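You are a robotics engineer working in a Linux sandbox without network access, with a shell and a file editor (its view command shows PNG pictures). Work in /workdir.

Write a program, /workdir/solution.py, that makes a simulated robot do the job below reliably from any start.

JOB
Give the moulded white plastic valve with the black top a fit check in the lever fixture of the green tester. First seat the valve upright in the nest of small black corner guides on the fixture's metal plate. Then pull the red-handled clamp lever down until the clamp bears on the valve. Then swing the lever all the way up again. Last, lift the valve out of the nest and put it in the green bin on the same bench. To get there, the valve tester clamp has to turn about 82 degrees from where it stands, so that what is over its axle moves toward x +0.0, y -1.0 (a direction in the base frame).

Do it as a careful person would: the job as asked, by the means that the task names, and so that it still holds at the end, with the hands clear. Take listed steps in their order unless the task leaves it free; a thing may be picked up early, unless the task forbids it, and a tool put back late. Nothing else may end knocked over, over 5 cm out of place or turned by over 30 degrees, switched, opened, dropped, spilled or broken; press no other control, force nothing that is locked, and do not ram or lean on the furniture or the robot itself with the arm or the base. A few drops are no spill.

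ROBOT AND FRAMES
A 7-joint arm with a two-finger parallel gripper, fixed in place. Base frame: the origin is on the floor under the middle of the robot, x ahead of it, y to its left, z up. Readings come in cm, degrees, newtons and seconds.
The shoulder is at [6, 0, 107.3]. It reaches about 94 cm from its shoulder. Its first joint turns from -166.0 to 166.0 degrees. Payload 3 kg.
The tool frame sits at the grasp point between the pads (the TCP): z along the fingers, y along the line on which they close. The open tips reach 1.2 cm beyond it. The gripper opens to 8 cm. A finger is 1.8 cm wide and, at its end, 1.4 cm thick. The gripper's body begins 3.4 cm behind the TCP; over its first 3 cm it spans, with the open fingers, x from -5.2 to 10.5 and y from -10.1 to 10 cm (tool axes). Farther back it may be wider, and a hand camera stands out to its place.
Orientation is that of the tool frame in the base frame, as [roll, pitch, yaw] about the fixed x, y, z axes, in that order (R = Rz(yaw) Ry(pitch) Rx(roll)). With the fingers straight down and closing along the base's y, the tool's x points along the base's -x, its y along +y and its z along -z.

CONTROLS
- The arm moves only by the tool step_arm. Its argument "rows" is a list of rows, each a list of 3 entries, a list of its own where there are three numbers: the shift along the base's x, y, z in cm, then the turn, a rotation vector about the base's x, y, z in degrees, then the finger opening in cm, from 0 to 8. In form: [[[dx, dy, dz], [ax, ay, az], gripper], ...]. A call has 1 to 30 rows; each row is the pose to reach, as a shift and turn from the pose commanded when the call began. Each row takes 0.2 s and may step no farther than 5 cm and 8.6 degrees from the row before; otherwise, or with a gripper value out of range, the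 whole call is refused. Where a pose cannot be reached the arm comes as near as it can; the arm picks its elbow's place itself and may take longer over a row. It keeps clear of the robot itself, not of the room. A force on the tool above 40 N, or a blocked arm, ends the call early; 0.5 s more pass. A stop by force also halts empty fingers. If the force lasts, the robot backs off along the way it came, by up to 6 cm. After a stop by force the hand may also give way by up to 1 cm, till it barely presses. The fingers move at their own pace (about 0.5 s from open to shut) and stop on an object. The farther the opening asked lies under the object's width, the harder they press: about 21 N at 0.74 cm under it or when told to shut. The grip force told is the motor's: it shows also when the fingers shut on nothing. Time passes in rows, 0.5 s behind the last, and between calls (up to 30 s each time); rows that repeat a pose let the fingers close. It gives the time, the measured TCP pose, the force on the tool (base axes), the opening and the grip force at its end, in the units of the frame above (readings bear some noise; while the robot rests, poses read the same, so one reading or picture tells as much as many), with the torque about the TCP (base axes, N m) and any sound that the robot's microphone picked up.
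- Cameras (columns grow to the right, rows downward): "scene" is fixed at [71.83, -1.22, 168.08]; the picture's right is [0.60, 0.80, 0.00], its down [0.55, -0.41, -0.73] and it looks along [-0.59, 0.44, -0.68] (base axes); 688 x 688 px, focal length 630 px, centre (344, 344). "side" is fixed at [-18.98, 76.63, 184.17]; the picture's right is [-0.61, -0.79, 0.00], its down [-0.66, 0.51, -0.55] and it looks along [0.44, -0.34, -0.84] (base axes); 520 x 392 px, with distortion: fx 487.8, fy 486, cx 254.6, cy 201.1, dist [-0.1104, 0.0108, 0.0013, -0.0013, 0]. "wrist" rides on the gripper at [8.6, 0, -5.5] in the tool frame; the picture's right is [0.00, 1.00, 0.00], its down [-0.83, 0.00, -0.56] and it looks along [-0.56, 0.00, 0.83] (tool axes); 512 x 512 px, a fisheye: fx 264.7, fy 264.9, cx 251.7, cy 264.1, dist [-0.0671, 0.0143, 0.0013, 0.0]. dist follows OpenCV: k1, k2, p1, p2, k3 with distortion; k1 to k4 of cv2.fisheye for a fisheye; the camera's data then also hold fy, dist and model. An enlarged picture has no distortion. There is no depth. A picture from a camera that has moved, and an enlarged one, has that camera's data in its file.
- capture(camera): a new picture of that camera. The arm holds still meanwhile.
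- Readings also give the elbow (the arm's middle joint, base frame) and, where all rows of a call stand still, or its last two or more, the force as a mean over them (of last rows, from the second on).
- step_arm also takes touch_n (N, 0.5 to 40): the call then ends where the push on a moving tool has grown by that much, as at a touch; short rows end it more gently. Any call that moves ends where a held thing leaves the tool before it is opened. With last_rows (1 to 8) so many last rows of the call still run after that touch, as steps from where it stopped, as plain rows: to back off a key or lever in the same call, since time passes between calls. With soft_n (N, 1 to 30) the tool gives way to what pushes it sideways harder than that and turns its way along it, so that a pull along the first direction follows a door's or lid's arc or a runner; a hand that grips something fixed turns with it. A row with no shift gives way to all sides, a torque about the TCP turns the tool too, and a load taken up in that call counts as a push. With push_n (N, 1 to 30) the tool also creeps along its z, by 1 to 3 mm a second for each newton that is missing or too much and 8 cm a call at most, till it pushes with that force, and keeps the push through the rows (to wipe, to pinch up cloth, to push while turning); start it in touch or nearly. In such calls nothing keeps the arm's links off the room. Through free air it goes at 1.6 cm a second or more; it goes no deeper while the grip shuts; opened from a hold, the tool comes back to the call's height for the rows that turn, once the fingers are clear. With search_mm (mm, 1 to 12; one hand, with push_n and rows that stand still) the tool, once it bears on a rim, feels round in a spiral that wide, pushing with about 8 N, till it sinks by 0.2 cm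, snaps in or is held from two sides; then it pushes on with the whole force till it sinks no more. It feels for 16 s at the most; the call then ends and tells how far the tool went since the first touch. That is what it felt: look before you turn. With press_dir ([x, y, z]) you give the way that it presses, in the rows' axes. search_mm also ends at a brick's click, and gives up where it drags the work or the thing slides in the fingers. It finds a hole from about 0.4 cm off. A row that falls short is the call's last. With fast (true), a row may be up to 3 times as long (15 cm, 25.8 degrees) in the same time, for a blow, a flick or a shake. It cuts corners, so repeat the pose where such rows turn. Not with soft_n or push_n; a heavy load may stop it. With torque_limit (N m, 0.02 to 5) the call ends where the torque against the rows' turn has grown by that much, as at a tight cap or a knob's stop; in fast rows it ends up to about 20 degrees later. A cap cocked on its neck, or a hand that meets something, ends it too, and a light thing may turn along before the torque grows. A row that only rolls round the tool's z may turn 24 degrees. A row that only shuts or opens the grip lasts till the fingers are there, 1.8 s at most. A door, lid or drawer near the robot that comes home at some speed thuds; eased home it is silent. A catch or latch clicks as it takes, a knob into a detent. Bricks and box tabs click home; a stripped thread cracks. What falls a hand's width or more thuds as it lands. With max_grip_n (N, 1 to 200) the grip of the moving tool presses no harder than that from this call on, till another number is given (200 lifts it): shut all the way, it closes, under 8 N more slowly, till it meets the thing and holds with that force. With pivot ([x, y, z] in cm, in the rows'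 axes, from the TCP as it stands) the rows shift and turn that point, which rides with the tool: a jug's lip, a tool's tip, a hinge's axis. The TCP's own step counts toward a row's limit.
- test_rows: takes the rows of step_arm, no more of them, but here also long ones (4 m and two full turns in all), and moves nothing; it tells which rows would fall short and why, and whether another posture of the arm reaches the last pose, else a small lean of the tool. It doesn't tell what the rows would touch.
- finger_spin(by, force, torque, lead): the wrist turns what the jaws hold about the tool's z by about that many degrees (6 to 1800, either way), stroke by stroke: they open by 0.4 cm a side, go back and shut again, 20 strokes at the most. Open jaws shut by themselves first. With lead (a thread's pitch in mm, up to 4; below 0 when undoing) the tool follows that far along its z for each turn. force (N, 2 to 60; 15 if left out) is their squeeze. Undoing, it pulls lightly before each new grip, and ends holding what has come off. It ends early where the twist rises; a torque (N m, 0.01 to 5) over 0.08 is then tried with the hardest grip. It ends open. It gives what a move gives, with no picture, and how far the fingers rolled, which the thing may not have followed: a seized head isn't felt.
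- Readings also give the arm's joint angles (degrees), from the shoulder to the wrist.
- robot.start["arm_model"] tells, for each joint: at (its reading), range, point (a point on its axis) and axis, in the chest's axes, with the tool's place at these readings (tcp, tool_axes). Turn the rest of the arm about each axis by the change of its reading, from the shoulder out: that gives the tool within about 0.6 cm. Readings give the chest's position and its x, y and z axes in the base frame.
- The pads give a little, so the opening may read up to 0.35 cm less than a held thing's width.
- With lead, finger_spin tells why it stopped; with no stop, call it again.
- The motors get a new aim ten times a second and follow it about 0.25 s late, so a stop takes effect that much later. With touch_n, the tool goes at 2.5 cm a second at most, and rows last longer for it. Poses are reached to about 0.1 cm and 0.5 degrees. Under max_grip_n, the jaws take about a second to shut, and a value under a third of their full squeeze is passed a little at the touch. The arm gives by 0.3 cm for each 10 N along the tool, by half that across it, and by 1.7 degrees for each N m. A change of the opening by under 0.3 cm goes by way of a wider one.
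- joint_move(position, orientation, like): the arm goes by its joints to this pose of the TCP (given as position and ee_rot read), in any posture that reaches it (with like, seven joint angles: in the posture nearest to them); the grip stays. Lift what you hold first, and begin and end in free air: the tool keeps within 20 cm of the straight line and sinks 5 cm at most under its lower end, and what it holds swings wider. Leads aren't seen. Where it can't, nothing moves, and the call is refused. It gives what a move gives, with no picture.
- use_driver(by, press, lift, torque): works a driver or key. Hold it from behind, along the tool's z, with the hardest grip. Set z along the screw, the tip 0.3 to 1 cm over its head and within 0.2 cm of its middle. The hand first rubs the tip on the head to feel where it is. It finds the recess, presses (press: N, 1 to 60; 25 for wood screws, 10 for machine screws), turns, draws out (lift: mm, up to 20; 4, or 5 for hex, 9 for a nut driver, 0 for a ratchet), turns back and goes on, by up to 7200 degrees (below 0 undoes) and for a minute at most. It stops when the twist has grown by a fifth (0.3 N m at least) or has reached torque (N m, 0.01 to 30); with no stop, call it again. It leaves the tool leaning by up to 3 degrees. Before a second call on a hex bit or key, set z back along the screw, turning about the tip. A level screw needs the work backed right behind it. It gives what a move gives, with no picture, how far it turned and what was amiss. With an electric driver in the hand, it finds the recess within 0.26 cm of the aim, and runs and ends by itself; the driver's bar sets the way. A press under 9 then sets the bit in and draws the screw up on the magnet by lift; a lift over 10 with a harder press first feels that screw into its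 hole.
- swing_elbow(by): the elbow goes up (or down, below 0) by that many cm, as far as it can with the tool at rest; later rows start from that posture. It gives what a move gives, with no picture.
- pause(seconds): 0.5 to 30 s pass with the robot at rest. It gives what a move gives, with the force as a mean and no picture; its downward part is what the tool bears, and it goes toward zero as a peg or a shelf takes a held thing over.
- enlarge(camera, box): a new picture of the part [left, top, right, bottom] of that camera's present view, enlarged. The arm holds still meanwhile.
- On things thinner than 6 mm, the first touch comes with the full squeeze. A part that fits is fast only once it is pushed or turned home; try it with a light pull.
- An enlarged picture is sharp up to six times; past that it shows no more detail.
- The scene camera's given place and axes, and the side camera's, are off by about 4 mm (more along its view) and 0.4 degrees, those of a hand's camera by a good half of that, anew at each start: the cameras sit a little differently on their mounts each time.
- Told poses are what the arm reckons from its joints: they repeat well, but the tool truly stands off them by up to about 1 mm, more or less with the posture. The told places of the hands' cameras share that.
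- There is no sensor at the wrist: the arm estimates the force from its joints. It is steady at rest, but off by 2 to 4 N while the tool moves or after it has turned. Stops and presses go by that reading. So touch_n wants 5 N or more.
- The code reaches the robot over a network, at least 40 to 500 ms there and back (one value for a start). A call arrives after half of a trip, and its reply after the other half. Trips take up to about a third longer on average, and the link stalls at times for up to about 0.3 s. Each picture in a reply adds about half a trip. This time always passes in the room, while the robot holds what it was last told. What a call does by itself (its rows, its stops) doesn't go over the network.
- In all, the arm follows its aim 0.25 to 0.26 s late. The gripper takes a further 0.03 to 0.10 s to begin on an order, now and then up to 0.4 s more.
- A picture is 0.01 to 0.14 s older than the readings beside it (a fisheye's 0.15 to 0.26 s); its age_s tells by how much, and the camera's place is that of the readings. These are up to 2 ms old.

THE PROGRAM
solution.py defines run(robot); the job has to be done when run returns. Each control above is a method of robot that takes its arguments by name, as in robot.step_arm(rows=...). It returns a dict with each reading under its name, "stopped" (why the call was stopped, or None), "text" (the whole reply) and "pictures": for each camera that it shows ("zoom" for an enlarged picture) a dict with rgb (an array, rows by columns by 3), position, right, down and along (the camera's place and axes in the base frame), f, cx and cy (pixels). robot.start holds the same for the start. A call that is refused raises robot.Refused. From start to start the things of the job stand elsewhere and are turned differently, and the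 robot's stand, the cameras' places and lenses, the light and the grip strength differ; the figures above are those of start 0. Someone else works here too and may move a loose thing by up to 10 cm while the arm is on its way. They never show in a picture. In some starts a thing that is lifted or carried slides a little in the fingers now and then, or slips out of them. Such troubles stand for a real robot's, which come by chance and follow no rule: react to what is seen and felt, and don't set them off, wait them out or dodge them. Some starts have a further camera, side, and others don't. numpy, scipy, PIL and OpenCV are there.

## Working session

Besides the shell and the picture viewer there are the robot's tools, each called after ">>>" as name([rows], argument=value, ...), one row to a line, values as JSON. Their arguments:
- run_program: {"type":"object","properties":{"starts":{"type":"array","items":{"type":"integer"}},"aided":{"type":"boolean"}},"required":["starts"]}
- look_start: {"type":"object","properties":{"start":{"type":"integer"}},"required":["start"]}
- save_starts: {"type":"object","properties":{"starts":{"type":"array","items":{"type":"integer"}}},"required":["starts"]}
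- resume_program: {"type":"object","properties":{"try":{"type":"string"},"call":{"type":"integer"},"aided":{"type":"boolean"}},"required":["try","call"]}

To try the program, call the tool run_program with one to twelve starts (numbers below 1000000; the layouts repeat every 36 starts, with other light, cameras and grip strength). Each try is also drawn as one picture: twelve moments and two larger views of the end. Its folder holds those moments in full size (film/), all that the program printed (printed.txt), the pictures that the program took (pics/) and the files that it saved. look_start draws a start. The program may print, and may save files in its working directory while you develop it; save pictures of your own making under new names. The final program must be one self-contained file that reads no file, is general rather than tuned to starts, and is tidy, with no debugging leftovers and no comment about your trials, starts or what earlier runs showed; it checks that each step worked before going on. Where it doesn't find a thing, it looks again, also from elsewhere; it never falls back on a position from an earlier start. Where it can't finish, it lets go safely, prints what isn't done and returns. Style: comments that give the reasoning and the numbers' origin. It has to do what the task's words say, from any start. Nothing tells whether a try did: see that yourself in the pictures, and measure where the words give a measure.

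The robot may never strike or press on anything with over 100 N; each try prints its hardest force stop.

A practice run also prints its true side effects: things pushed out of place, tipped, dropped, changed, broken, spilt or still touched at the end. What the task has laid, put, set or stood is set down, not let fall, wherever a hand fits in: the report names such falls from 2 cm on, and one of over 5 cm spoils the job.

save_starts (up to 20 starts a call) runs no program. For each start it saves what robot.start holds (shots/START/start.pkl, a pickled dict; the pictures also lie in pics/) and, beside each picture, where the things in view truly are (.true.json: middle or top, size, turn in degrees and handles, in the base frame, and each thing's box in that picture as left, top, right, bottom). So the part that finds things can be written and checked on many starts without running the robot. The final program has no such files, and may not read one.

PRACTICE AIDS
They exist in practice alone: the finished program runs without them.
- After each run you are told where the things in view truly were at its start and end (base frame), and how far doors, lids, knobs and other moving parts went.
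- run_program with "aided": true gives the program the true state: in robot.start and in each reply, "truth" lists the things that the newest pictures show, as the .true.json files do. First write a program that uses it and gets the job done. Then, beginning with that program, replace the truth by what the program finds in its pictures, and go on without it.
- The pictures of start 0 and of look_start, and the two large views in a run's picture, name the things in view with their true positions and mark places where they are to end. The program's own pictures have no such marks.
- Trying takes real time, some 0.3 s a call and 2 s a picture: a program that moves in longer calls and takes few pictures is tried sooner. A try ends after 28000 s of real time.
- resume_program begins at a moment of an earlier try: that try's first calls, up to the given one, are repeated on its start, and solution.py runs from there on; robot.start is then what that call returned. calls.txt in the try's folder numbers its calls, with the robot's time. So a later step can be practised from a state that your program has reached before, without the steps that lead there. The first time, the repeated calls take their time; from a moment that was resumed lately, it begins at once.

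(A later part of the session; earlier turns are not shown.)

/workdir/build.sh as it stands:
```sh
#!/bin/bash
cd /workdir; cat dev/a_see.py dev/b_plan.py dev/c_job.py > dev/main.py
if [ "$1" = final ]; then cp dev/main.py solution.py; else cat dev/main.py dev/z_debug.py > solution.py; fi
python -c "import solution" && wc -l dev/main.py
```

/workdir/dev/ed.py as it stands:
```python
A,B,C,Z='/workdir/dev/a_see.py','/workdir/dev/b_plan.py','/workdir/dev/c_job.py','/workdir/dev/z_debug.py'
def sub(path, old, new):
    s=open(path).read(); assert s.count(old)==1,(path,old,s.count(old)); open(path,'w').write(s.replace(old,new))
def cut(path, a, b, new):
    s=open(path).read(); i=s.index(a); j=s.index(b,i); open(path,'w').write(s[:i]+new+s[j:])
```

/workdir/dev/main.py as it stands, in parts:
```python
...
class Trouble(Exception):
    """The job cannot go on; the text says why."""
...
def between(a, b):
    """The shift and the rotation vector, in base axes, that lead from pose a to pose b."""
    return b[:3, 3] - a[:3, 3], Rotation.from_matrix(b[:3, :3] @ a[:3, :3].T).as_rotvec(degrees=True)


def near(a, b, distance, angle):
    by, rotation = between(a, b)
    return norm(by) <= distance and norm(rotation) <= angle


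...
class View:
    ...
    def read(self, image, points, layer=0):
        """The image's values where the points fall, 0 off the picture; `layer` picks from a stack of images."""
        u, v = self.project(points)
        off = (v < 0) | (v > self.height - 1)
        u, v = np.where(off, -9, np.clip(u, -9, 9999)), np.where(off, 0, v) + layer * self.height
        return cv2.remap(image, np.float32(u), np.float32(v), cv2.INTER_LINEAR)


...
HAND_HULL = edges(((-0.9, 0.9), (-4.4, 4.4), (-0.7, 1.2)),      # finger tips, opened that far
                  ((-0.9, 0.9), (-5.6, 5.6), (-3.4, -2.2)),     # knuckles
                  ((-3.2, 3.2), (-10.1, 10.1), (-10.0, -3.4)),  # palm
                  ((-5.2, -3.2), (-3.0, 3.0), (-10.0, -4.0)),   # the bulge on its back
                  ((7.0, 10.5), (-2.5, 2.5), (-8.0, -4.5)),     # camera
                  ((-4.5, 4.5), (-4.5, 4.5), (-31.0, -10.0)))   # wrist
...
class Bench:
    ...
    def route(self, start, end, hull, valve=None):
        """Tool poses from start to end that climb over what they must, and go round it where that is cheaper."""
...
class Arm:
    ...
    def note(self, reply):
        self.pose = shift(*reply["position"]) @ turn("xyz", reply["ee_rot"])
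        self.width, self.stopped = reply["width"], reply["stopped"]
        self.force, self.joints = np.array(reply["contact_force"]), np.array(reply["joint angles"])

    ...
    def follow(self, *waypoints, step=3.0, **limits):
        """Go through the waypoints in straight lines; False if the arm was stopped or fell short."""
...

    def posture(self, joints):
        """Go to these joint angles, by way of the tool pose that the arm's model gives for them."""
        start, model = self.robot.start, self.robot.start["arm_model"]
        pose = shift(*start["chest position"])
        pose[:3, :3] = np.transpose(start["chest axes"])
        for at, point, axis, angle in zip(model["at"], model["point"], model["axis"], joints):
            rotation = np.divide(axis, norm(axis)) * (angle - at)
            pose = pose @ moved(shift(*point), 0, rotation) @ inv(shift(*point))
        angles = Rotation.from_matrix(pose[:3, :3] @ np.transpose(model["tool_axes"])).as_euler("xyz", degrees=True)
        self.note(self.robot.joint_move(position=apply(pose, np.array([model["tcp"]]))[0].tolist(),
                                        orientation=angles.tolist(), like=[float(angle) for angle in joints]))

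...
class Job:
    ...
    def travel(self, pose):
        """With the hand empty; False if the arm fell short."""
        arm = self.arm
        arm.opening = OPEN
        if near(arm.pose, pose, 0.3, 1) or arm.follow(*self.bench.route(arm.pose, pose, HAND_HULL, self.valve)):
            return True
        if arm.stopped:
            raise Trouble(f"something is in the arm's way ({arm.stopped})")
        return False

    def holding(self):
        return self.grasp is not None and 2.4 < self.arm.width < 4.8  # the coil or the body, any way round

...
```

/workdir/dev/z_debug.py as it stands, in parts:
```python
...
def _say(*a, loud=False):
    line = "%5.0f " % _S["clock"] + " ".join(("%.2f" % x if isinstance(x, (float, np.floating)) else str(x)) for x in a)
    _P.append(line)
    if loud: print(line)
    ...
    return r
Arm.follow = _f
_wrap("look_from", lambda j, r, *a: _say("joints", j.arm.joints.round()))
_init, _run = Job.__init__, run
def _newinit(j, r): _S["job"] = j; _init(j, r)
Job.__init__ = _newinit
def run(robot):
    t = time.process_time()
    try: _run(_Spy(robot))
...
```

View /workdir/runs/032_start82/film.png

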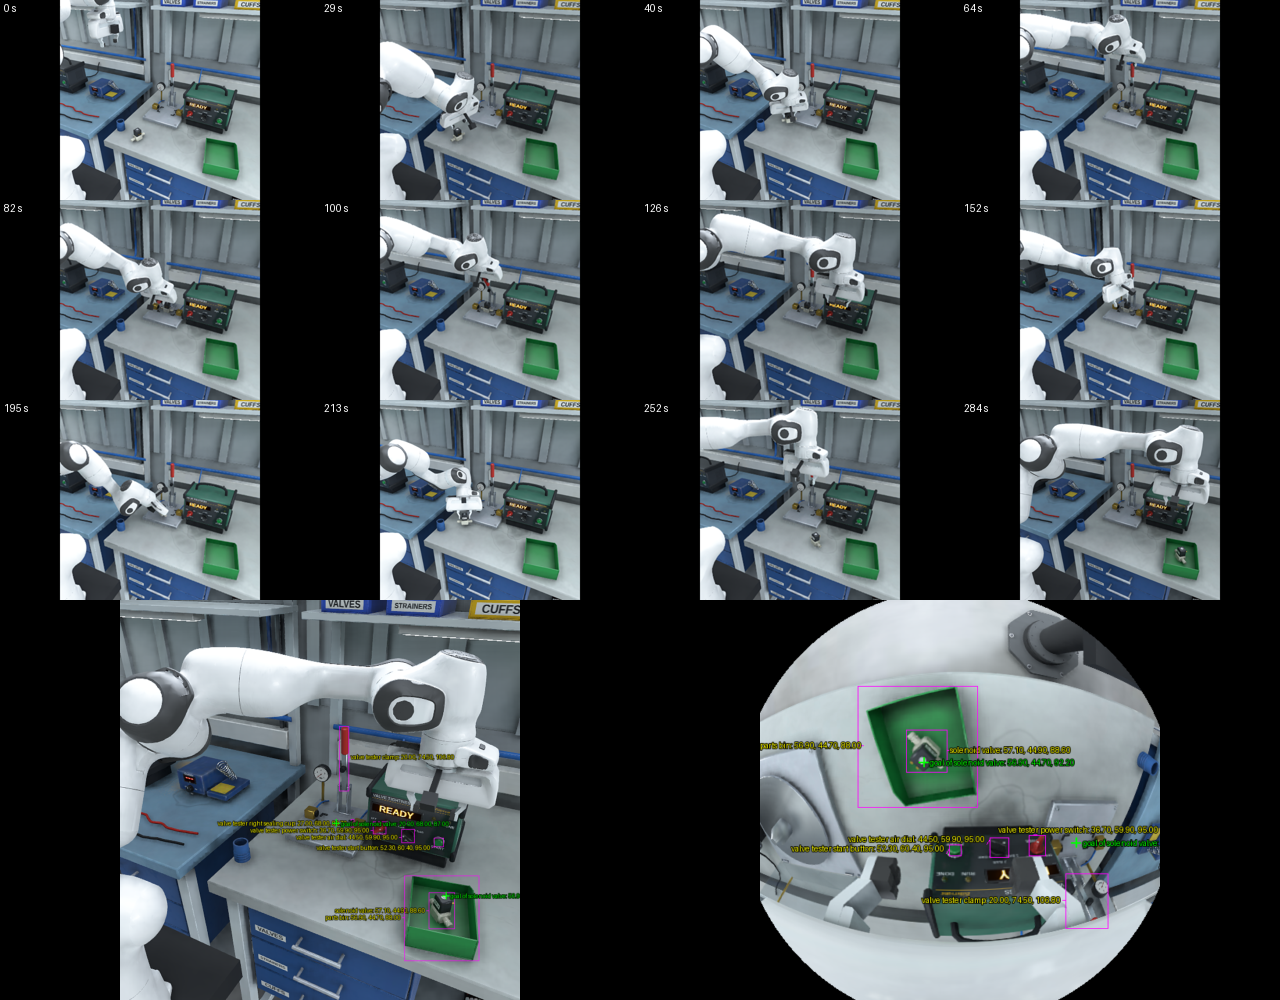

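```bash
cd /workdir && python3 - <<'EOF'
import glob,re,numpy as np
for d in sorted(glob.glob('runs/02[4-9]*')+glob.glob('runs/03*')):
    try: L=open(d+'/trace.txt').read().splitlines()
    except: continue
    J=[]
    for l in L:
        if re.search(r' (joints|pick|swing) ',l):
            m=re.findall(r'\[([^\]]*)\]',l)
            for s in m:
                v=[float(x) for x in s.split()]
                if len(v)==7: J.append(v)
    J=np.array(J)
    if len(J) and abs(J[:,2]).max()>35: print(d, 'j3',J[:,2].astype(int).tolist()[:14],'j1 max',abs(J[:,0]).max())
EOF
grep -n "" runs/032_start82/calls.txt | cut -c1-110 | sed -n '1,12p;66,84p'
```

```text
runs/024_start1 j3 [-25, -27, -44, -63, -44, -45, -70, -37, -54] j1 max 121.0
runs/024_start14 j3 [-28, -27, -15, -38, -11, -38, -25, -23, -35, -11, -23] j1 max 102.0
runs/024_start35 j3 [-4, -5, -31, -34, -34, -55, -29, -30, -45, -44] j1 max 116.0
runs/024_start36 j3 [18, 20, 45, 58, 55, 60, 128, 111] j1 max 81.0
runs/024_start39 j3 [13, 13, -12, -21, -26, -43, -24] j1 max 107.0
runs/024_start40 j3 [-1, -2, 49, 53, 57, 39, 52, 33] j1 max 40.0
runs/025_start39 j3 [13, 13, -14, -21, -26, -44, -20, -29] j1 max 107.0
runs/025_start41 j3 [-19, -20, -20, -24, -26, -37, -20, -41] j1 max 43.0
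runs/025_start44 j3 [-19, -18, -41, -50, -37, -35, -54, -30, -48] j1 max 109.0
runs/025_start48 j3 [-9, -10, -30, -18, -19, -37, -14, -24] j1 max 100.0
runs/025_start49 j3 [-16, -16, -30, -38, -38, -36, -33, -31] j1 max 120.0
runs/025_start50 j3 [-14, -15, -40, -1, -12, -12, -8, -21, 2, -14] j1 max 111.0
runs/025_start51 j3 [12, 13, 40, 56, 18, 5, 15, 9, -2, 57, 4, 74, 67, 118] j1 max 78.0
runs/027_start55 j3 [-18, -18, -50, -59, -51, -74, -41, -83] j1 max 148.0
runs/027_start567890 j3 [0, 0, 55, 77, 63, 82, 129, 108] j1 max 76.0
runs/027_start57 j3 [-12, -13, -26, -37, -35, -39, -30, -31] j1 max 109.0
runs/027_start59 j3 [7, 8, 45, 32, 35, 31, 36, 34, 30] j1 max 45.0
runs/031_start62 j3 [17, 18, 59, 80, 72, 90, 54, 66] j1 max 42.0
runs/031_start68 j3 [7, 6, 14, 17, 11, 19, 20, -7, -11, -7, -12, -3, -15, 20] j1 max 90.0
runs/031_start70 j3 [-23, -23, -51, -57, -48, -76, -44, -51, -72] j1 max 139.0
runs/031_start72 j3 [9, 11, 33, 48, 45, 38, 42, 39] j1 max 55.0
runs/031_start73 j3 [-26, -25, -47, -58, -53, -73, -39, -57] j1 max 135.0
runs/032_start74 j3 [6, 7, 42, 67, 60, 44, 128, 43] j1 max 96.0
runs/032_start75 j3 [-3, -2, -35, -5, -40, -55, -48, -76, -38, -46] j1 max 137.0
runs/032_start80 j3 [-16, -18, -42, -30, -30, -47, -26, -42] j1 max 102.0
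runs/032_start81 j3 [-15, -17, -21, -29, -23, -42, -20, -42] j1 max 20.0
runs/032_start82 j3 [-41, -42, -66, -61, -60, -72, -104, -104, -104, -104, -104, 24, 25, -62] j1 max 164.0
1:1 3.7 s test_rows
2:2 9.0 s step_arm
3:3 10.6 s step_arm
4:4 10.7 s capture
5:5 11.0 s enlarge
6:6 16.2 s step_arm
7:7 16.3 s enlarge
8:8 21.6 s step_arm
9:9 21.6 s capture
10:10 22.5 s enlarge
11:11 24.0 s test_rows
12:12 28.9 s step_arm
66:66 115.4 s capture
67:67 119.9 s step_arm
68:68 120.0 s enlarge
69:69 126.1 s step_arm
70:70 128.5 s step_arm
71:71 128.5 s capture
72:72 129.6 s test_rows
73:73 134.6 s step_arm
74:74 135.4 s step_arm
75:75 135.9 s test_rows
76:76 137.1 s step_arm
77:77 137.6 s test_rows
78:78 138.9 s step_arm
79:79 139.5 s test_rows
80:80 140.7 s step_arm
81:81 142.4 s test_rows
82:82 143.6 s step_arm
83:83 145.5 s test_rows
84:84 145.6 s test_rows
```

```bash
cd /workdir && cat > solution.py <<'EOF'
def run(robot):
    r=robot.start
    def p(r): print(r.get('clock'),r['joint angles'],r['elbow'],r['position'],r['stopped'],r['text'][:200].replace('\n',' | '))
    p(r)
    for by in (2,5,20,20):
        try: p(robot.swing_elbow(by=by))
        except robot.Refused as e: print('refused',e)
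EOF
```

```text
(no output)
```

>>> resume_program(try="032_start82", call=71)

```text
start 82: the program ran to its end; ended at 133 s after 4 calls; force stops 0; side effects: none; picture: runs/033_start82/film.png
truly, at the start (base frame, cm): solenoid valve middle [15.7, 40.0, 88.3], turned -112.0 degrees; valve tester nest top [20.0, 68.0, 87.0], turned 0.0 degrees; valve tester clamp middle [20.0, 74.5, 106.8], turned to 85.0 degrees (shut -3.0, open 85.0); parts bin middle [56.9, 44.7, 88.0], turned -170.0 degrees; hose cuff middle [2.9, 43.0, 87.7], turned 90.0 degrees
truly, at the end (base frame, cm): solenoid valve middle [19.9, 68.0, 90.3], turned -180.0 degrees; valve tester nest top [20.0, 68.0, 87.0], turned 0.0 degrees; valve tester clamp middle [20.0, 74.5, 106.8], turned to 85.0 degrees (shut -3.0, open 85.0); parts bin middle [56.9, 44.7, 88.0], turned -170.0 degrees; valve tester start button middle [52.3, 60.4, 95.0], slid to -0.0 (shut 0.0, open 0.4); valve tester air dial middle [44.5, 59.9, 95.0], turned to 0.0 degrees (shut 0.0, open 120.0); valve tester power switch middle [36.7, 59.9, 95.0], turned to 90.0 degrees (shut 0.0, open 90.0); valve tester right sealing cup middle [27.0, 68.0, 88.7], slid to -0.0 (shut 0.0, open 2.6)
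truly, parts that move: valve tester clamp turns from -3 (shut) to 85 (open) degrees: 85 at the start, -0.7 to 85 on the way, 85 at the end; valve tester power switch turns from 0 (shut) to 90 (open) degrees: 90 at the start, 90 to 90 on the way, 90 at the end; valve tester air dial turns from 0 (shut) to 120 (open) degrees: 0 at the start, 0 to 0 on the way, 0 at the end; valve tester right sealing cup slides from 0 (shut) to 26 (open) mm: -0 at the start, -0 to -0 on the way, -0 at the end; valve tester left sealing cup slides from 0 (shut) to 26 (open) mm: -0 at the start, -0 to -0 on the way, -0 at the end; valve tester start button slides from 0 (shut) to 4 (open) mm: -0 at the start, -0 to -0 on the way, -0 at the end; valve bench top drawer slides from 0 (shut) to 382 (open) mm: 0 at the start, 0 to 0 on the way, 0 at the end; valve bench middle drawer slides from 0 (shut) to 382 (open) mm: 0 at the start, 0 to 0 on the way, 0 at the end
128.5 [100.7, 25.7, -71.6, 91.9, 24.9, 80.1, -63.6] [10.71, 17.19, 134.71] [52.02, 41.93, 114.99] None taken
129.9 [87.6, 16.5, -52.1, 92.6, 13.5, 77.1, -56.5] [13.08, 13.52, 136.2] [52.04, 41.9, 114.99] None clock: 129.9 | position: [52.04, 41.9, 114.99] | ee_rot: [-179.9, 0.4, -89.8] | contact_force: [-0.3, 0.2, -1.4] | wrist_torque: [-0.05, 0.18, -0.18] | width: 5.98 | grip_force: 0.0 | joint angles: [87.6, 16.5, -52
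131.3 [64.2, 11.8, -24.5, 92.8, 5.3, 76.1, -51.2] [15.1, 10.98, 136.7] [52.04, 41.91, 115.01] None clock: 131.3 | position: [52.04, 41.91, 115.01] | ee_rot: [-179.9, 0.4, -89.8] | contact_force: [-0.2, -0.1, -0.8] | wrist_torque: [-0.05, 0.12, -0.23] | width: 5.98 | grip_force: 0.0 | joint angles: [64.2, 11.8, -
132.2 [64.3, 11.9, -24.6, 92.8, 5.3, 76.1, -51.2] [15.1, 10.98, 136.7] [52.02, 41.94, 114.99] None clock: 132.2 | position: [52.02, 41.94, 114.99] | ee_rot: [-179.9, 0.4, -89.8] | contact_force: [-0.3, -0.1, -0.5] | wrist_torque: [-0.04, 0.1, -0.21] | width: 5.98 | grip_force: 0.0 | joint angles: [64.3, 11.9, -2
133.1 [64.3, 11.9, -24.6, 92.8, 5.3, 76.1, -51.2] [15.1, 10.98, 136.7] [52.02, 41.94, 114.99] None clock: 133.1 | position: [52.02, 41.94, 114.99] | ee_rot: [-179.9, 0.4, -89.8] | contact_force: [-0.5, 0.0, -0.8] | wrist_torque: [-0.06, 0.07, -0.21] | width: 5.98 | grip_force: 0.0 | joint angles: [64.3, 11.9, -2
```

```bash
cd /workdir/dev && python3 - <<'EOF'
from ed import *
sub(B,'''    def posture(self, joints):
''','''    def right_elbow(self):
        """From move to move the elbow drifts aside, which the third joint shows, till the first is at its end.
        Raised as far as it goes, it stands over the arm's line again."""
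        if abs(self.joints[2]) > 25:
            self.note(self.robot.swing_elbow(by=20))

    def posture(self, joints):
''')
cut(C,'''        if near(arm.pose, pose, 0.3, 1) or arm.follow''','''    def holding(self):''','''        there = near(arm.pose, pose, 0.3, 1) or arm.follow(*self.bench.route(arm.pose, pose, HAND_HULL, self.valve))
        if not there and arm.stopped:
            raise Trouble(f"something is in the arm's way ({arm.stopped})")
        arm.right_elbow()
        return there

''')
sub(Z,'''Arm.follow = _f
''','''Arm.follow = _f
_re = Arm.right_elbow
def _r(a):
    j, p = a.joints, a.pose; _re(a)
    if a.joints is not j: _say("elbow", j.round(), a.joints.round(), norm(between(p, a.pose)[0]), a.stopped, loud=abs(a.joints[2]) > 45)
Arm.right_elbow = _r
''')
EOF
cd .. && ./build.sh && awk 'length>120' dev/main.py; grep -v "  arc" runs/032_start78/trace.txt | cut -c1-170 | sed -n 24,44p
```

```text
1118 dev/main.py
  130 loose [0.97, 0.97, 0.73, 0.73] bin [ 37.  -23.5  -2. ] yaw 26 tilt 0 err [ 0.2 -0. ] 0 cuff [ -4.9 -25.2] 
  130 grasp ('side 180 lean 14 at [0.  0.2 2.2]', 15, 'skew', 0) 54
  141 valve [0.81, 0.8] [0.2 0.3 3.3] yaw -178 tilt 0 err [0.2 0.3] 3
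  151 pick False 5.98 [ 75.  10.   1. 117.   6.  40. -20.] 0.00
  156 joints [ 69. -17.  -6. 119.  -2.  78. -27.]
  156 loose [0.95, 0.95, 0.81, 0.81] bin [ 37.2 -23.4  -2. ] yaw 26 tilt 0 err [0.4 0.1] 1 cuff [ -4.8 -25.2] 
  156 valve [0.82, 0.83] [0.2 0.1 3.3] yaw -173 tilt 0 err [0.1 0.1] 1
  156 grasp ('side 180 lean 14 at [0.  0.  1.5]', 5, 'skew', 15) 54
  165 valve [0.8, 0.8] [0.2 0.4 3.3] yaw -171 tilt 0 err [0.1 0.4] 3
  173 pick True 3.20 [ 74.  19.   3. 116.   2.  31.  -9.] 0.00
  176 STOP stopped in row 10: the held thing left the tool; the command [20.3 52.9 94.8]
  176 carry False 0.00 [  0.1 -10.2   7.8] ya [0.3 0.  1.9]
  176 carry False 0.00 [  0.1 -10.2   7.8] ya [0.3 0.  1.9]
  176 carry False 0.00 [  0.1 -10.2   7.8] ya [0.3 0.  1.9]
  182 joints [ 69. -17.  -6. 120.  -2.  77. -27.]
  182 loose [0.95, 0.95, 0.82, 0.83] bin [ 37.2 -23.4  -2. ] yaw 26 tilt 0 err [0.4 0.1] 1 cuff [ -4.8 -25.2] 
  182 valve [0.74, 0.75] [ 0.4 -3.4  3.3] yaw 169 tilt 0 err [0.2 0.1] -1
  182 grasp ('side 180 lean 14 at [0.  0.  1.5]', 3, 'skew', 0) 54
  192 valve [0.78, 0.79] [ 0.3 -3.2  3.3] yaw 172 tilt 0 err [0.1 0.3] 2
  199 pick True 3.22 [ 75.  14.   2. 124.   2.  28.  -7.] 0.00
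  202 held [0.84, 0.85] fit [ 0.5 -0.2  1.3] side 180 lean 15 a true [ 0.7 -0.   1.4] 1 tcp [  0.  -15.5   7.7]  
```

>>> run_program(starts=[82,74,36,55,62,70,75,567890], aided=true)

```text
start 82: the program ran to its end; ended at 191 s after 113 calls; force stops 0; side effects: none; picture: runs/034_start82/film.png
truly, at the start (base frame, cm): solenoid valve middle [15.7, 40.0, 88.3], turned -112.0 degrees; valve tester nest top [20.0, 68.0, 87.0], turned 0.0 degrees; valve tester clamp middle [20.0, 74.5, 106.8], turned to 85.0 degrees (shut -3.0, open 85.0); parts bin middle [56.9, 44.7, 88.0], turned -170.0 degrees; hose cuff middle [2.9, 43.0, 87.7], turned 90.0 degrees
truly, at the end (base frame, cm): solenoid valve middle [56.9, 44.4, 88.6], turned 130.0 degrees; valve tester nest top [20.0, 68.0, 87.0], turned 0.0 degrees; valve tester clamp middle [20.0, 74.5, 106.8], turned to 85.0 degrees (shut -3.0, open 85.0); parts bin middle [56.9, 44.7, 88.0], turned -170.0 degrees; valve tester start button middle [52.3, 60.4, 95.0], slid to -0.0 (shut 0.0, open 0.4); valve tester air dial middle [44.5, 59.9, 95.0], turned to 0.0 degrees (shut 0.0, open 120.0); valve tester power switch middle [36.7, 59.9, 95.0], turned to 90.0 degrees (shut 0.0, open 90.0); valve tester right sealing cup middle [27.0, 68.0, 88.7], slid to -0.0 (shut 0.0, open 2.6)
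truly, parts that move: valve tester clamp turns from -3 (shut) to 85 (open) degrees: 85 at the start, -0.7 to 85 on the way, 85 at the end; valve tester power switch turns from 0 (shut) to 90 (open) degrees: 90 at the start, 90 to 90 on the way, 90 at the end; valve tester air dial turns from 0 (shut) to 120 (open) degrees: 0 at the start, 0 to 0 on the way, 0 at the end; valve tester right sealing cup slides from 0 (shut) to 26 (open) mm: -0 at the start, -0 to -0 on the way, -0 at the end; valve tester left sealing cup slides from 0 (shut) to 26 (open) mm: -0 at the start, -0 to -0 on the way, -0 at the end; valve tester start button slides from 0 (shut) to 4 (open) mm: -0 at the start, -0 to -0 on the way, -0 at the end; valve bench top drawer slides from 0 (shut) to 382 (open) mm: 0 at the start, 0 to 0 on the way, 0 at the end; valve bench middle drawer slides from 0 (shut) to 382 (open) mm: 0 at the start, 0 to 0 on the way, 0 at the end
   33 pick False 6.00 [ 97. -17. -28. 153.   9.  42. -94.] 0.00

start 74: the program ran to its end; ended at 168 s after 97 calls; force stops 0; side effects: none; picture: runs/034_start74/film.png
truly, at the start (base frame, cm): solenoid valve middle [43.4, 21.1, 88.3], turned -126.0 degrees; valve tester nest top [58.7, 37.5, 87.0], turned -45.0 degrees; valve tester clamp middle [63.3, 42.0, 106.8], turned to 85.0 degrees (shut -3.0, open 85.0); parts bin middle [49.8, 9.2, 88.0], turned 150.0 degrees; valve tester power switch middle [64.8, 19.9, 95.0], turned to 90.0 degrees (shut 0.0, open 90.0)
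truly, at the end (base frame, cm): solenoid valve middle [49.9, 9.1, 88.6], turned -90.0 degrees; valve tester nest top [58.7, 37.5, 87.0], turned -45.0 degrees; valve tester clamp middle [63.3, 42.0, 106.8], turned to 85.0 degrees (shut -3.0, open 85.0); parts bin middle [49.8, 9.2, 88.0], turned 150.0 degrees; valve tester power switch middle [64.8, 19.9, 95.0], turned to 90.0 degrees (shut 0.0, open 90.0); valve tester air dial middle [70.3, 14.4, 95.0], turned to 0.0 degrees (shut 0.0, open 120.0); valve tester start button middle [76.2, 9.3, 95.0], slid to -0.0 (shut 0.0, open 0.4); valve tester right sealing cup middle [63.6, 32.5, 88.7], slid to -0.0 (shut 0.0, open 2.6); hose cuff middle [28.6, 27.2, 87.7], turned 45.0 degrees; valve tester left sealing cup middle [53.8, 42.4, 88.7], slid to -0.0 (shut 0.0, open 2.6)
truly, parts that move: valve tester clamp turns from -3 (shut) to 85 (open) degrees: 85 at the start, -0.7 to 85 on the way, 85 at the end; valve tester power switch turns from 0 (shut) to 90 (open) degrees: 90 at the start, 90 to 90 on the way, 90 at the end; valve tester air dial turns from 0 (shut) to 120 (open) degrees: 0 at the start, 0 to 0 on the way, 0 at the end; valve tester start button slides from 0 (shut) to 4 (open) mm: -0 at the start, -0 to -0 on the way, -0 at the end; valve tester right sealing cup slides from 0 (shut) to 26 (open) mm: -0 at the start, -0 to -0 on the way, -0 at the end; valve tester left sealing cup slides from 0 (shut) to 26 (open) mm: -0 at the start, -0 to -0 on the way, -0 at the end; valve bench top drawer slides from 0 (shut) to 382 (open) mm: 0 at the start, 0 to 0 on the way, 0 at the end; valve bench middle drawer slides from 0 (shut) to 382 (open) mm: 0 at the start, 0 to 0 on the way, 0 at the end

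start 36: the program ran to its end; ended at 232 s after 121 calls; force stops 0; side effects: none; picture: runs/034_start36/film.png
truly, at the start (base frame, cm): solenoid valve middle [19.6, 35.3, 88.3], turned -67.0 degrees; valve tester nest top [20.0, 68.0, 87.0], turned 0.0 degrees; valve tester clamp middle [20.0, 74.5, 106.8], turned to 85.0 degrees (shut -3.0, open 85.0); parts bin middle [44.5, 46.1, 88.0], turned -47.0 degrees
truly, at the end (base frame, cm): solenoid valve middle [44.8, 45.8, 88.6], turned -47.0 degrees; valve tester nest top [20.0, 68.0, 87.0], turned 0.0 degrees; valve tester clamp middle [20.0, 74.5, 106.8], turned to 85.0 degrees (shut -3.0, open 85.0); parts bin middle [44.5, 46.1, 88.0], turned -47.0 degrees; valve tester start button middle [52.3, 60.4, 95.0], slid to -0.0 (shut 0.0, open 0.4); valve tester air dial middle [44.5, 59.9, 95.0], turned to 0.0 degrees (shut 0.0, open 120.0); valve tester power switch middle [36.7, 59.9, 95.0], turned to 90.0 degrees (shut 0.0, open 90.0); valve tester right sealing cup middle [27.0, 68.0, 88.7], slid to -0.0 (shut 0.0, open 2.6)
truly, parts that move: valve tester clamp turns from -3 (shut) to 85 (open) degrees: 85 at the start, -0.7 to 85 on the way, 85 at the end; valve tester power switch turns from 0 (shut) to 90 (open) degrees: 90 at the start, 90 to 90 on the way, 90 at the end; valve tester air dial turns from 0 (shut) to 120 (open) degrees: 0 at the start, 0 to 0 on the way, 0 at the end; valve tester right sealing cup slides from 0 (shut) to 26 (open) mm: -0 at the start, -0 to -0 on the way, -0 at the end; valve tester start button slides from 0 (shut) to 4 (open) mm: -0 at the start, -0 to -0 on the way, -0 at the end; valve tester left sealing cup slides from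 0 (shut) to 26 (open) mm: -0 at the start, -0 to -0 on the way, -0 at the end; valve bench top drawer slides from 0 (shut) to 382 (open) mm: 0 at the start, 0 to 0 on the way, 0 at the end; valve bench middle drawer slides from 0 (shut) to 382 (open) mm: 0 at the start, 0 to 0 on the way, 0 at the end
   44 held [-0.14, 0.6] fit [ 1.7 -0.1  4.6] side 0 lean 22 at  true [1.4 0.1 5.3] 0 tcp [ -0.8 -21.    6.8]  ADOPTED
   48 STOP stopped in row 1: the held thing left the tool; the commande [19.5 46.8 93.7]
   48 carry False 0.00 [ -0.7 -21.    6.7] ya [-0.5  1.1 -1.3]
   48 carry False 0.00 [ -0.7 -21.    6.7] ya [-0.5  1.1 -1.3]
   48 carry False 0.00 [ -0.7 -21.    6.7] ya [-0.5  1.1 -1.3]

start 55: the program ran to its end; ended at 200 s after 118 calls; force stops 0; side effects: none; picture: runs/034_start55/film.png
truly, at the start (base frame, cm): solenoid valve middle [18.0, 29.2, 88.3], turned -19.0 degrees; valve tester nest top [20.0, 63.0, 87.0], turned 0.0 degrees; valve tester clamp middle [20.0, 69.5, 106.8], turned to 85.0 degrees (shut -3.0, open 85.0); parts bin middle [60.1, 43.1, 88.0], turned -40.0 degrees
truly, at the end (base frame, cm): solenoid valve middle [59.7, 42.9, 88.6], turned 139.0 degrees; valve tester nest top [20.0, 63.0, 87.0], turned 0.0 degrees; valve tester clamp middle [20.0, 69.5, 106.8], turned to 85.0 degrees (shut -3.0, open 85.0); parts bin middle [60.1, 43.1, 88.0], turned -40.0 degrees; valve tester start button middle [52.3, 55.4, 95.0], slid to -0.0 (shut 0.0, open 0.4); valve tester air dial middle [44.5, 54.9, 95.0], turned to 0.0 degrees (shut 0.0, open 120.0); valve tester power switch middle [36.7, 54.9, 95.0], turned to 90.0 degrees (shut 0.0, open 90.0); valve tester right sealing cup middle [27.0, 63.0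, 88.7], slid to -0.0 (shut 0.0, open 2.6)
truly, parts that move: valve tester clamp turns from -3 (shut) to 85 (open) degrees: 85 at the start, -0.7 to 85 on the way, 85 at the end; valve tester power switch turns from 0 (shut) to 90 (open) degrees: 90 at the start, 90 to 90 on the way, 90 at the end; valve tester air dial turns from 0 (shut) to 120 (open) degrees: 0 at the start, 0 to 0 on the way, 0 at the end; valve tester start button slides from 0 (shut) to 4 (open) mm: -0 at the start, -0 to -0 on the way, -0 at the end; valve tester right sealing cup slides from 0 (shut) to 26 (open) mm: -0 at the start, -0 to -0 on the way, -0 at the end; valve tester left sealing cup slides from 0 (shut) to 26 (open) mm: -0 at the start, -0 to -0 on the way, -0 at the end; valve bench top drawer slides from 0 (shut) to 382 (open) mm: 0 at the start, 0 to 0 on the way, 0 at the end; valve bench middle drawer slides from 0 (shut) to 382 (open) mm: 0 at the start, 0 to 0 on the way, 0 at the end

start 62: the program ran to its end; ended at 225 s after 117 calls; force stops 0; side effects: none; picture: runs/034_start62/film.png
truly, at the start (base frame, cm): solenoid valve middle [14.6, 30.1, 88.3], turned -129.0 degrees; valve tester nest top [20.0, 63.0, 87.0], turned 0.0 degrees; valve tester clamp middle [20.0, 69.5, 106.8], turned to 85.0 degrees (shut -3.0, open 85.0); parts bin middle [68.9, 45.9, 88.0], turned 150.0 degrees
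truly, at the end (base frame, cm): solenoid valve middle [68.7, 45.9, 88.6], turned 149.0 degrees; valve tester nest top [20.0, 63.0, 87.0], turned 0.0 degrees; valve tester clamp middle [20.0, 69.5, 106.8], turned to 85.0 degrees (shut -3.0, open 85.0); parts bin middle [68.9, 45.9, 88.0], turned 150.0 degrees; valve tester start button middle [52.3, 55.4, 95.0], slid to -0.0 (shut 0.0, open 0.4); valve tester air dial middle [44.5, 54.9, 95.0], turned to 0.0 degrees (shut 0.0, open 120.0); valve tester power switch middle [36.7, 54.9, 95.0], turned to 90.0 degrees (shut 0.0, open 90.0); valve tester right sealing cup middle [27.0, 63.0, 88.7], slid to -0.0 (shut 0.0, open 2.6)
truly, parts that move: valve tester clamp turns from -3 (shut) to 85 (open) degrees: 85 at the start, -0.7 to 85 on the way, 85 at the end; valve tester power switch turns from 0 (shut) to 90 (open) degrees: 90 at the start, 90 to 90 on the way, 90 at the end; valve tester air dial turns from 0 (shut) to 120 (open) degrees: 0 at the start, 0 to 0 on the way, 0 at the end; valve tester start button slides from 0 (shut) to 4 (open) mm: -0 at the start, -0 to -0 on the way, -0 at the end; valve tester right sealing cup slides from 0 (shut) to 26 (open) mm: -0 at the start, -0 to -0 on the way, -0 at the end; valve tester left sealing cup slides from 0 (shut) to 26 (open) mm: -0 at the start, -0 to -0 on the way, -0 at the end; brush balancer turntable turns from 0 (shut) to 360 (open) degrees: 0 at the start, 0 to 0 on the way, 0 at the end
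   36 pick False 5.99 [ 50. -33.  35. 162.   8.  52. 113.] 0.24

start 70: the program ran to its end; ended at 210 s after 113 calls; force stops 0; side effects: none; picture: runs/034_start70/film.png
truly, at the start (base frame, cm): solenoid valve middle [15.3, 41.2, 88.3], turned 56.0 degrees; valve tester nest top [15.0, 63.0, 87.0], turned 0.0 degrees; valve tester clamp middle [15.0, 69.5, 106.8], turned to 85.0 degrees (shut -3.0, open 85.0); parts bin middle [54.8, 46.1, 88.0], turned 172.0 degrees; hose cuff middle [5.4, 38.0, 87.7], turned 90.0 degrees
truly, at the end (base frame, cm): solenoid valve middle [54.6, 46.1, 88.6], turned -7.0 degrees; valve tester nest top [15.0, 63.0, 87.0], turned 0.0 degrees; valve tester clamp middle [15.0, 69.5, 106.8], turned to 85.0 degrees (shut -3.0, open 85.0); parts bin middle [54.8, 46.1, 88.0], turned 172.0 degrees; valve tester start button middle [47.3, 55.4, 95.0], slid to -0.0 (shut 0.0, open 0.4); valve tester air dial middle [39.5, 54.9, 95.0], turned to 0.0 degrees (shut 0.0, open 120.0); valve tester power switch middle [31.7, 54.9, 95.0], turned to 90.0 degrees (shut 0.0, open 90.0)
truly, parts that move: valve tester clamp turns from -3 (shut) to 85 (open) degrees: 85 at the start, -0.7 to 85 on the way, 85 at the end; valve tester power switch turns from 0 (shut) to 90 (open) degrees: 90 at the start, 90 to 90 on the way, 90 at the end; valve tester left sealing cup slides from 0 (shut) to 26 (open) mm: -0 at the start, -0 to -0 on the way, -0 at the end; valve tester right sealing cup slides from 0 (shut) to 26 (open) mm: -0 at the start, -0 to -0 on the way, -0 at the end; valve tester air dial turns from 0 (shut) to 120 (open) degrees: 0 at the start, 0 to 0 on the way, 0 at the end; valve tester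 start button slides from 0 (shut) to 4 (open) mm: -0 at the start, -0 to -0 on the way, -0 at the end; valve bench top drawer slides from 0 (shut) to 382 (open) mm: 0 at the start, 0 to 0 on the way, 0 at the end; valve bench middle drawer slides from 0 (shut) to 382 (open) mm: 0 at the start, 0 to 0 on the way, 0 at the end
  148 elbow [103.  -5. -59. 110.  -5.  73. -44.] [103.  -5. -59. 110.  -5.  72. -44.] 0.01 None
  208 elbow [ 91.  -4. -48. 110.  -3.  73. -45.] [ 91.  -4. -48. 110.  -3.  73. -45.] 0.01 None

start 75: the program ran to its end; ended at 284 s after 143 calls; force stops 0; side effects: none; picture: runs/034_start75/film.png
truly, at the start (base frame, cm): solenoid valve middle [7.4, 29.6, 88.3], turned 97.0 degrees; valve tester nest top [15.0, 63.0, 87.0], turned 0.0 degrees; valve tester clamp middle [15.0, 69.5, 106.8], turned to 85.0 degrees (shut -3.0, open 85.0); parts bin middle [56.9, 42.7, 88.0], turned -75.0 degrees; hose cuff middle [5.9, 38.0, 87.7], turned 90.0 degrees; valve tester left sealing cup middle [8.0, 63.0, 88.7], slid to -0.0 (shut 0.0, open 2.6)
truly, at the end (base frame, cm): solenoid valve middle [56.5, 42.5, 88.6], turned -75.0 degrees; valve tester nest top [15.0, 63.0, 87.0], turned 0.0 degrees; valve tester clamp middle [15.0, 69.5, 106.8], turned to 85.0 degrees (shut -3.0, open 85.0); parts bin middle [56.9, 42.7, 88.0], turned -75.0 degrees; valve tester start button middle [47.3, 55.4, 95.0], slid to -0.0 (shut 0.0, open 0.4); valve tester air dial middle [39.5, 54.9, 95.0], turned to 0.0 degrees (shut 0.0, open 120.0); valve tester power switch middle [31.7, 54.9, 95.0], turned to 90.0 degrees (shut 0.0, open 90.0); valve tester right sealing cup middle [22.0, 63.0, 88.7], slid to -0.0 (shut 0.0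, open 2.6)
truly, parts that move: valve tester clamp turns from -3 (shut) to 85 (open) degrees: 85 at the start, -0.7 to 85 on the way, 85 at the end; valve tester left sealing cup slides from 0 (shut) to 26 (open) mm: -0 at the start, -0 to -0 on the way, -0 at the end; valve tester power switch turns from 0 (shut) to 90 (open) degrees: 90 at the start, 90 to 90 on the way, 90 at the end; valve tester air dial turns from 0 (shut) to 120 (open) degrees: 0 at the start, 0 to 0 on the way, 0 at the end; valve tester right sealing cup slides from 0 (shut) to 26 (open) mm: -0 at the start, -0 to -0 on the way, -0 at the end; valve tester start button slides from 0 (shut) to 4 (open) mm: -0 at the start, -0 to -0 on the way, -0 at the end; valve bench top drawer slides from 0 (shut) to 382 (open) mm: 0 at the start, 0 to 0 on the way, 0 at the end; valve bench middle drawer slides from 0 (shut) to 382 (open) mm: 0 at the start, 0 to 0 on the way, 0 at the end
   23 grasp ('side -0 lean 28 at [0.  0.  1.5]', 99, 'skew', 0) 2
   36 valve [0.38, 0.38, 0.42] None 
   36 pick False 6.00 [  75.  -26.   -6.  162.   26.   60. -134.] 0.99
   68 pick False 6.00 [  92.  -25.  -22.  153.    3.   57. -120.] 0.00
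   97 STOP stopped in row 9: the held thing left the tool; the commande [14.4 43.2 93.5]
   97 carry False 0.00 [ -0.3 -19.9   6.5] ya [ 0.8 -0.9 -1.3]
   97 carry False 0.00 [ -0.3 -19.9   6.5] ya [ 0.8 -0.9 -1.3]
   97 carry False 0.00 [ -0.3 -19.9   6.5] ya [ 0.8 -0.9 -1.3]

start 567890: the program ran to its end; ended at 400 s after 141 calls; force stops 0; side effects: none; picture: runs/034_start567890/film.png
truly, at the start (base frame, cm): solenoid valve middle [14.6, 30.1, 88.3], turned -129.0 degrees; valve tester nest top [20.0, 63.0, 87.0], turned 0.0 degrees; valve tester clamp middle [20.0, 69.5, 106.8], turned to 85.0 degrees (shut -3.0, open 85.0); parts bin middle [68.9, 45.9, 88.0], turned 150.0 degrees; hose cuff middle [12.8, 38.0, 87.7], turned 90.0 degrees; valve tester left sealing cup middle [13.0, 63.0, 88.7], slid to -0.0 (shut 0.0, open 2.6)
truly, at the end (base frame, cm): solenoid valve middle [14.6, 30.1, 88.3], turned -129.0 degrees; valve tester nest top [20.0, 63.0, 87.0], turned 0.0 degrees; valve tester clamp middle [20.0, 69.5, 106.8], turned to 85.0 degrees (shut -3.0, open 85.0); parts bin middle [68.9, 45.9, 88.0], turned 150.0 degrees; hose cuff middle [12.8, 38.0, 87.7], turned 90.0 degrees; valve tester left sealing cup middle [13.0, 63.0, 88.7], slid to -0.0 (shut 0.0, open 2.6); valve tester power switch middle [36.7, 54.9, 95.0], turned to 90.0 degrees (shut 0.0, open 90.0); valve bench top drawer middle [31.0, 47.3, 67.3], slid to 0.0 (shut 0.0, open 38.2); valve tester air dial middle [44.5, 54.9, 95.0], turned to 0.0 degrees (shut 0.0, open 120.0)
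truly, parts that move: valve tester clamp turns from -3 (shut) to 85 (open) degrees: 85 at the start, 85 to 85 on the way, 85 at the end; valve tester left sealing cup slides from 0 (shut) to 26 (open) mm: -0 at the start, -0 to -0 on the way, -0 at the end; valve tester power switch turns from 0 (shut) to 90 (open) degrees: 90 at the start, 90 to 90 on the way, 90 at the end; valve tester air dial turns from 0 (shut) to 120 (open) degrees: 0 at the start, 0 to 0 on the way, 0 at the end; valve tester right sealing cup slides from 0 (shut) to 26 (open) mm: -0 at the start, -0 to -0 on the way, -0 at the end; valve tester start button slides from 0 (shut) to 4 (open) mm: -0 at the start, -0 to -0 on the way, -0 at the end; valve bench top drawer slides from 0 (shut) to 382 (open) mm: 0 at the start, 0 to 0 on the way, 0 at the end
   38 valve [0.5, 0.51, 0.68] [ -8.9 -31.    2.7] yaw -120 tilt 70 err [-3.4  2.1] 9
   38 pick False 6.00 [ 52. -32.  33. 162.   6.  53. 117.] 0.06
   38 grasp ('side 90 lean 44 at [0.  0.  1.5]', 13, 'skew', 0) 228
   53 pick False 6.00 [ 70.  -8.  22. 142. -13.  71.   7.] 0.00
   67 valve [0.46, 0.56, 0.56, 0.68] None 
   67 pick False 6.00 [ 53. -32.  31. 162.   4.  52. 116.] 0.28
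   93 valve [0.5, 0.58, 0.58, 0.69] None 
   93 pick False 6.00 [ 52. -32.  33. 162.   5.  53. 116.] 0.17
  118 valve [0.5, 0.59, 0.59, 0.71] None 
  118 pick False 6.00 [ 52. -32.  32. 163.   5.  52. 116.] 0.33
  144 valve [0.48, 0.59, 0.6, 0.72] None 
  144 pick False 6.00 [ 52. -32.  33. 162.   5.  52. 115.] 0.29
  170 valve [0.5, 0.58, 0.58, 0.69] None 
  170 pick False 6.00 [ 52. -32.  33. 162.   6.  52. 114.] 0.30
  195 valve [0.48, 0.54, 0.59, 0.71] None 
  195 pick False 6.00 [ 52. -32.  32. 162.   5.  52. 115.] 0.36
  220 valve [0.49, 0.55, 0.59, 0.71] None 
  220 pick False 6.00 [ 52. -32.  33. 162.   6.  52. 114.] 0.28
  246 valve [0.48, 0.58, 0.59, 0.69] None 
  246 pick False 6.00 [ 51. -32.  34. 162.   6.  52. 114.] 0.35
  272 valve [0.5, 0.58, 0.58, 0.7] None 
  272 pick False 6.00 [ 52. -32.  33. 162.   6.  52. 114.] 0.33
  297 valve [0.47, 0.53, 0.56, 0.68] None 
  297 pick False 6.00 [ 51. -33.  33. 162.   6.  53. 114.] 0.32
  323 valve [0.48, 0.57, 0.6, 0.7] None 
  323 pick False 6.00 [ 51. -32.  33. 162.   6.  52. 114.] 0.33
  348 valve [0.48, 0.53, 0.57, 0.69] None 
  348 pick False 6.00 [ 50. -33.  34. 162.   7.  52. 114.] 0.23
  374 valve [0.47, 0.57, 0.57, 0.68] None 
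  374 pick False 6.00 [ 51. -33.  34. 163.   7.  52. 114.] 0.48
  399 valve [0.49, 0.58, 0.58, 0.69] None 
  399 pick False 6.00 [ 51. -33.  34. 163.   7.  52. 114.] 0.47
Stopped: the hand cannot take the valve, or cannot get it to its place. Not done: seat the valve in the nest; pull the clamp down on it; swing the lever up; put the valve in the bin.
```

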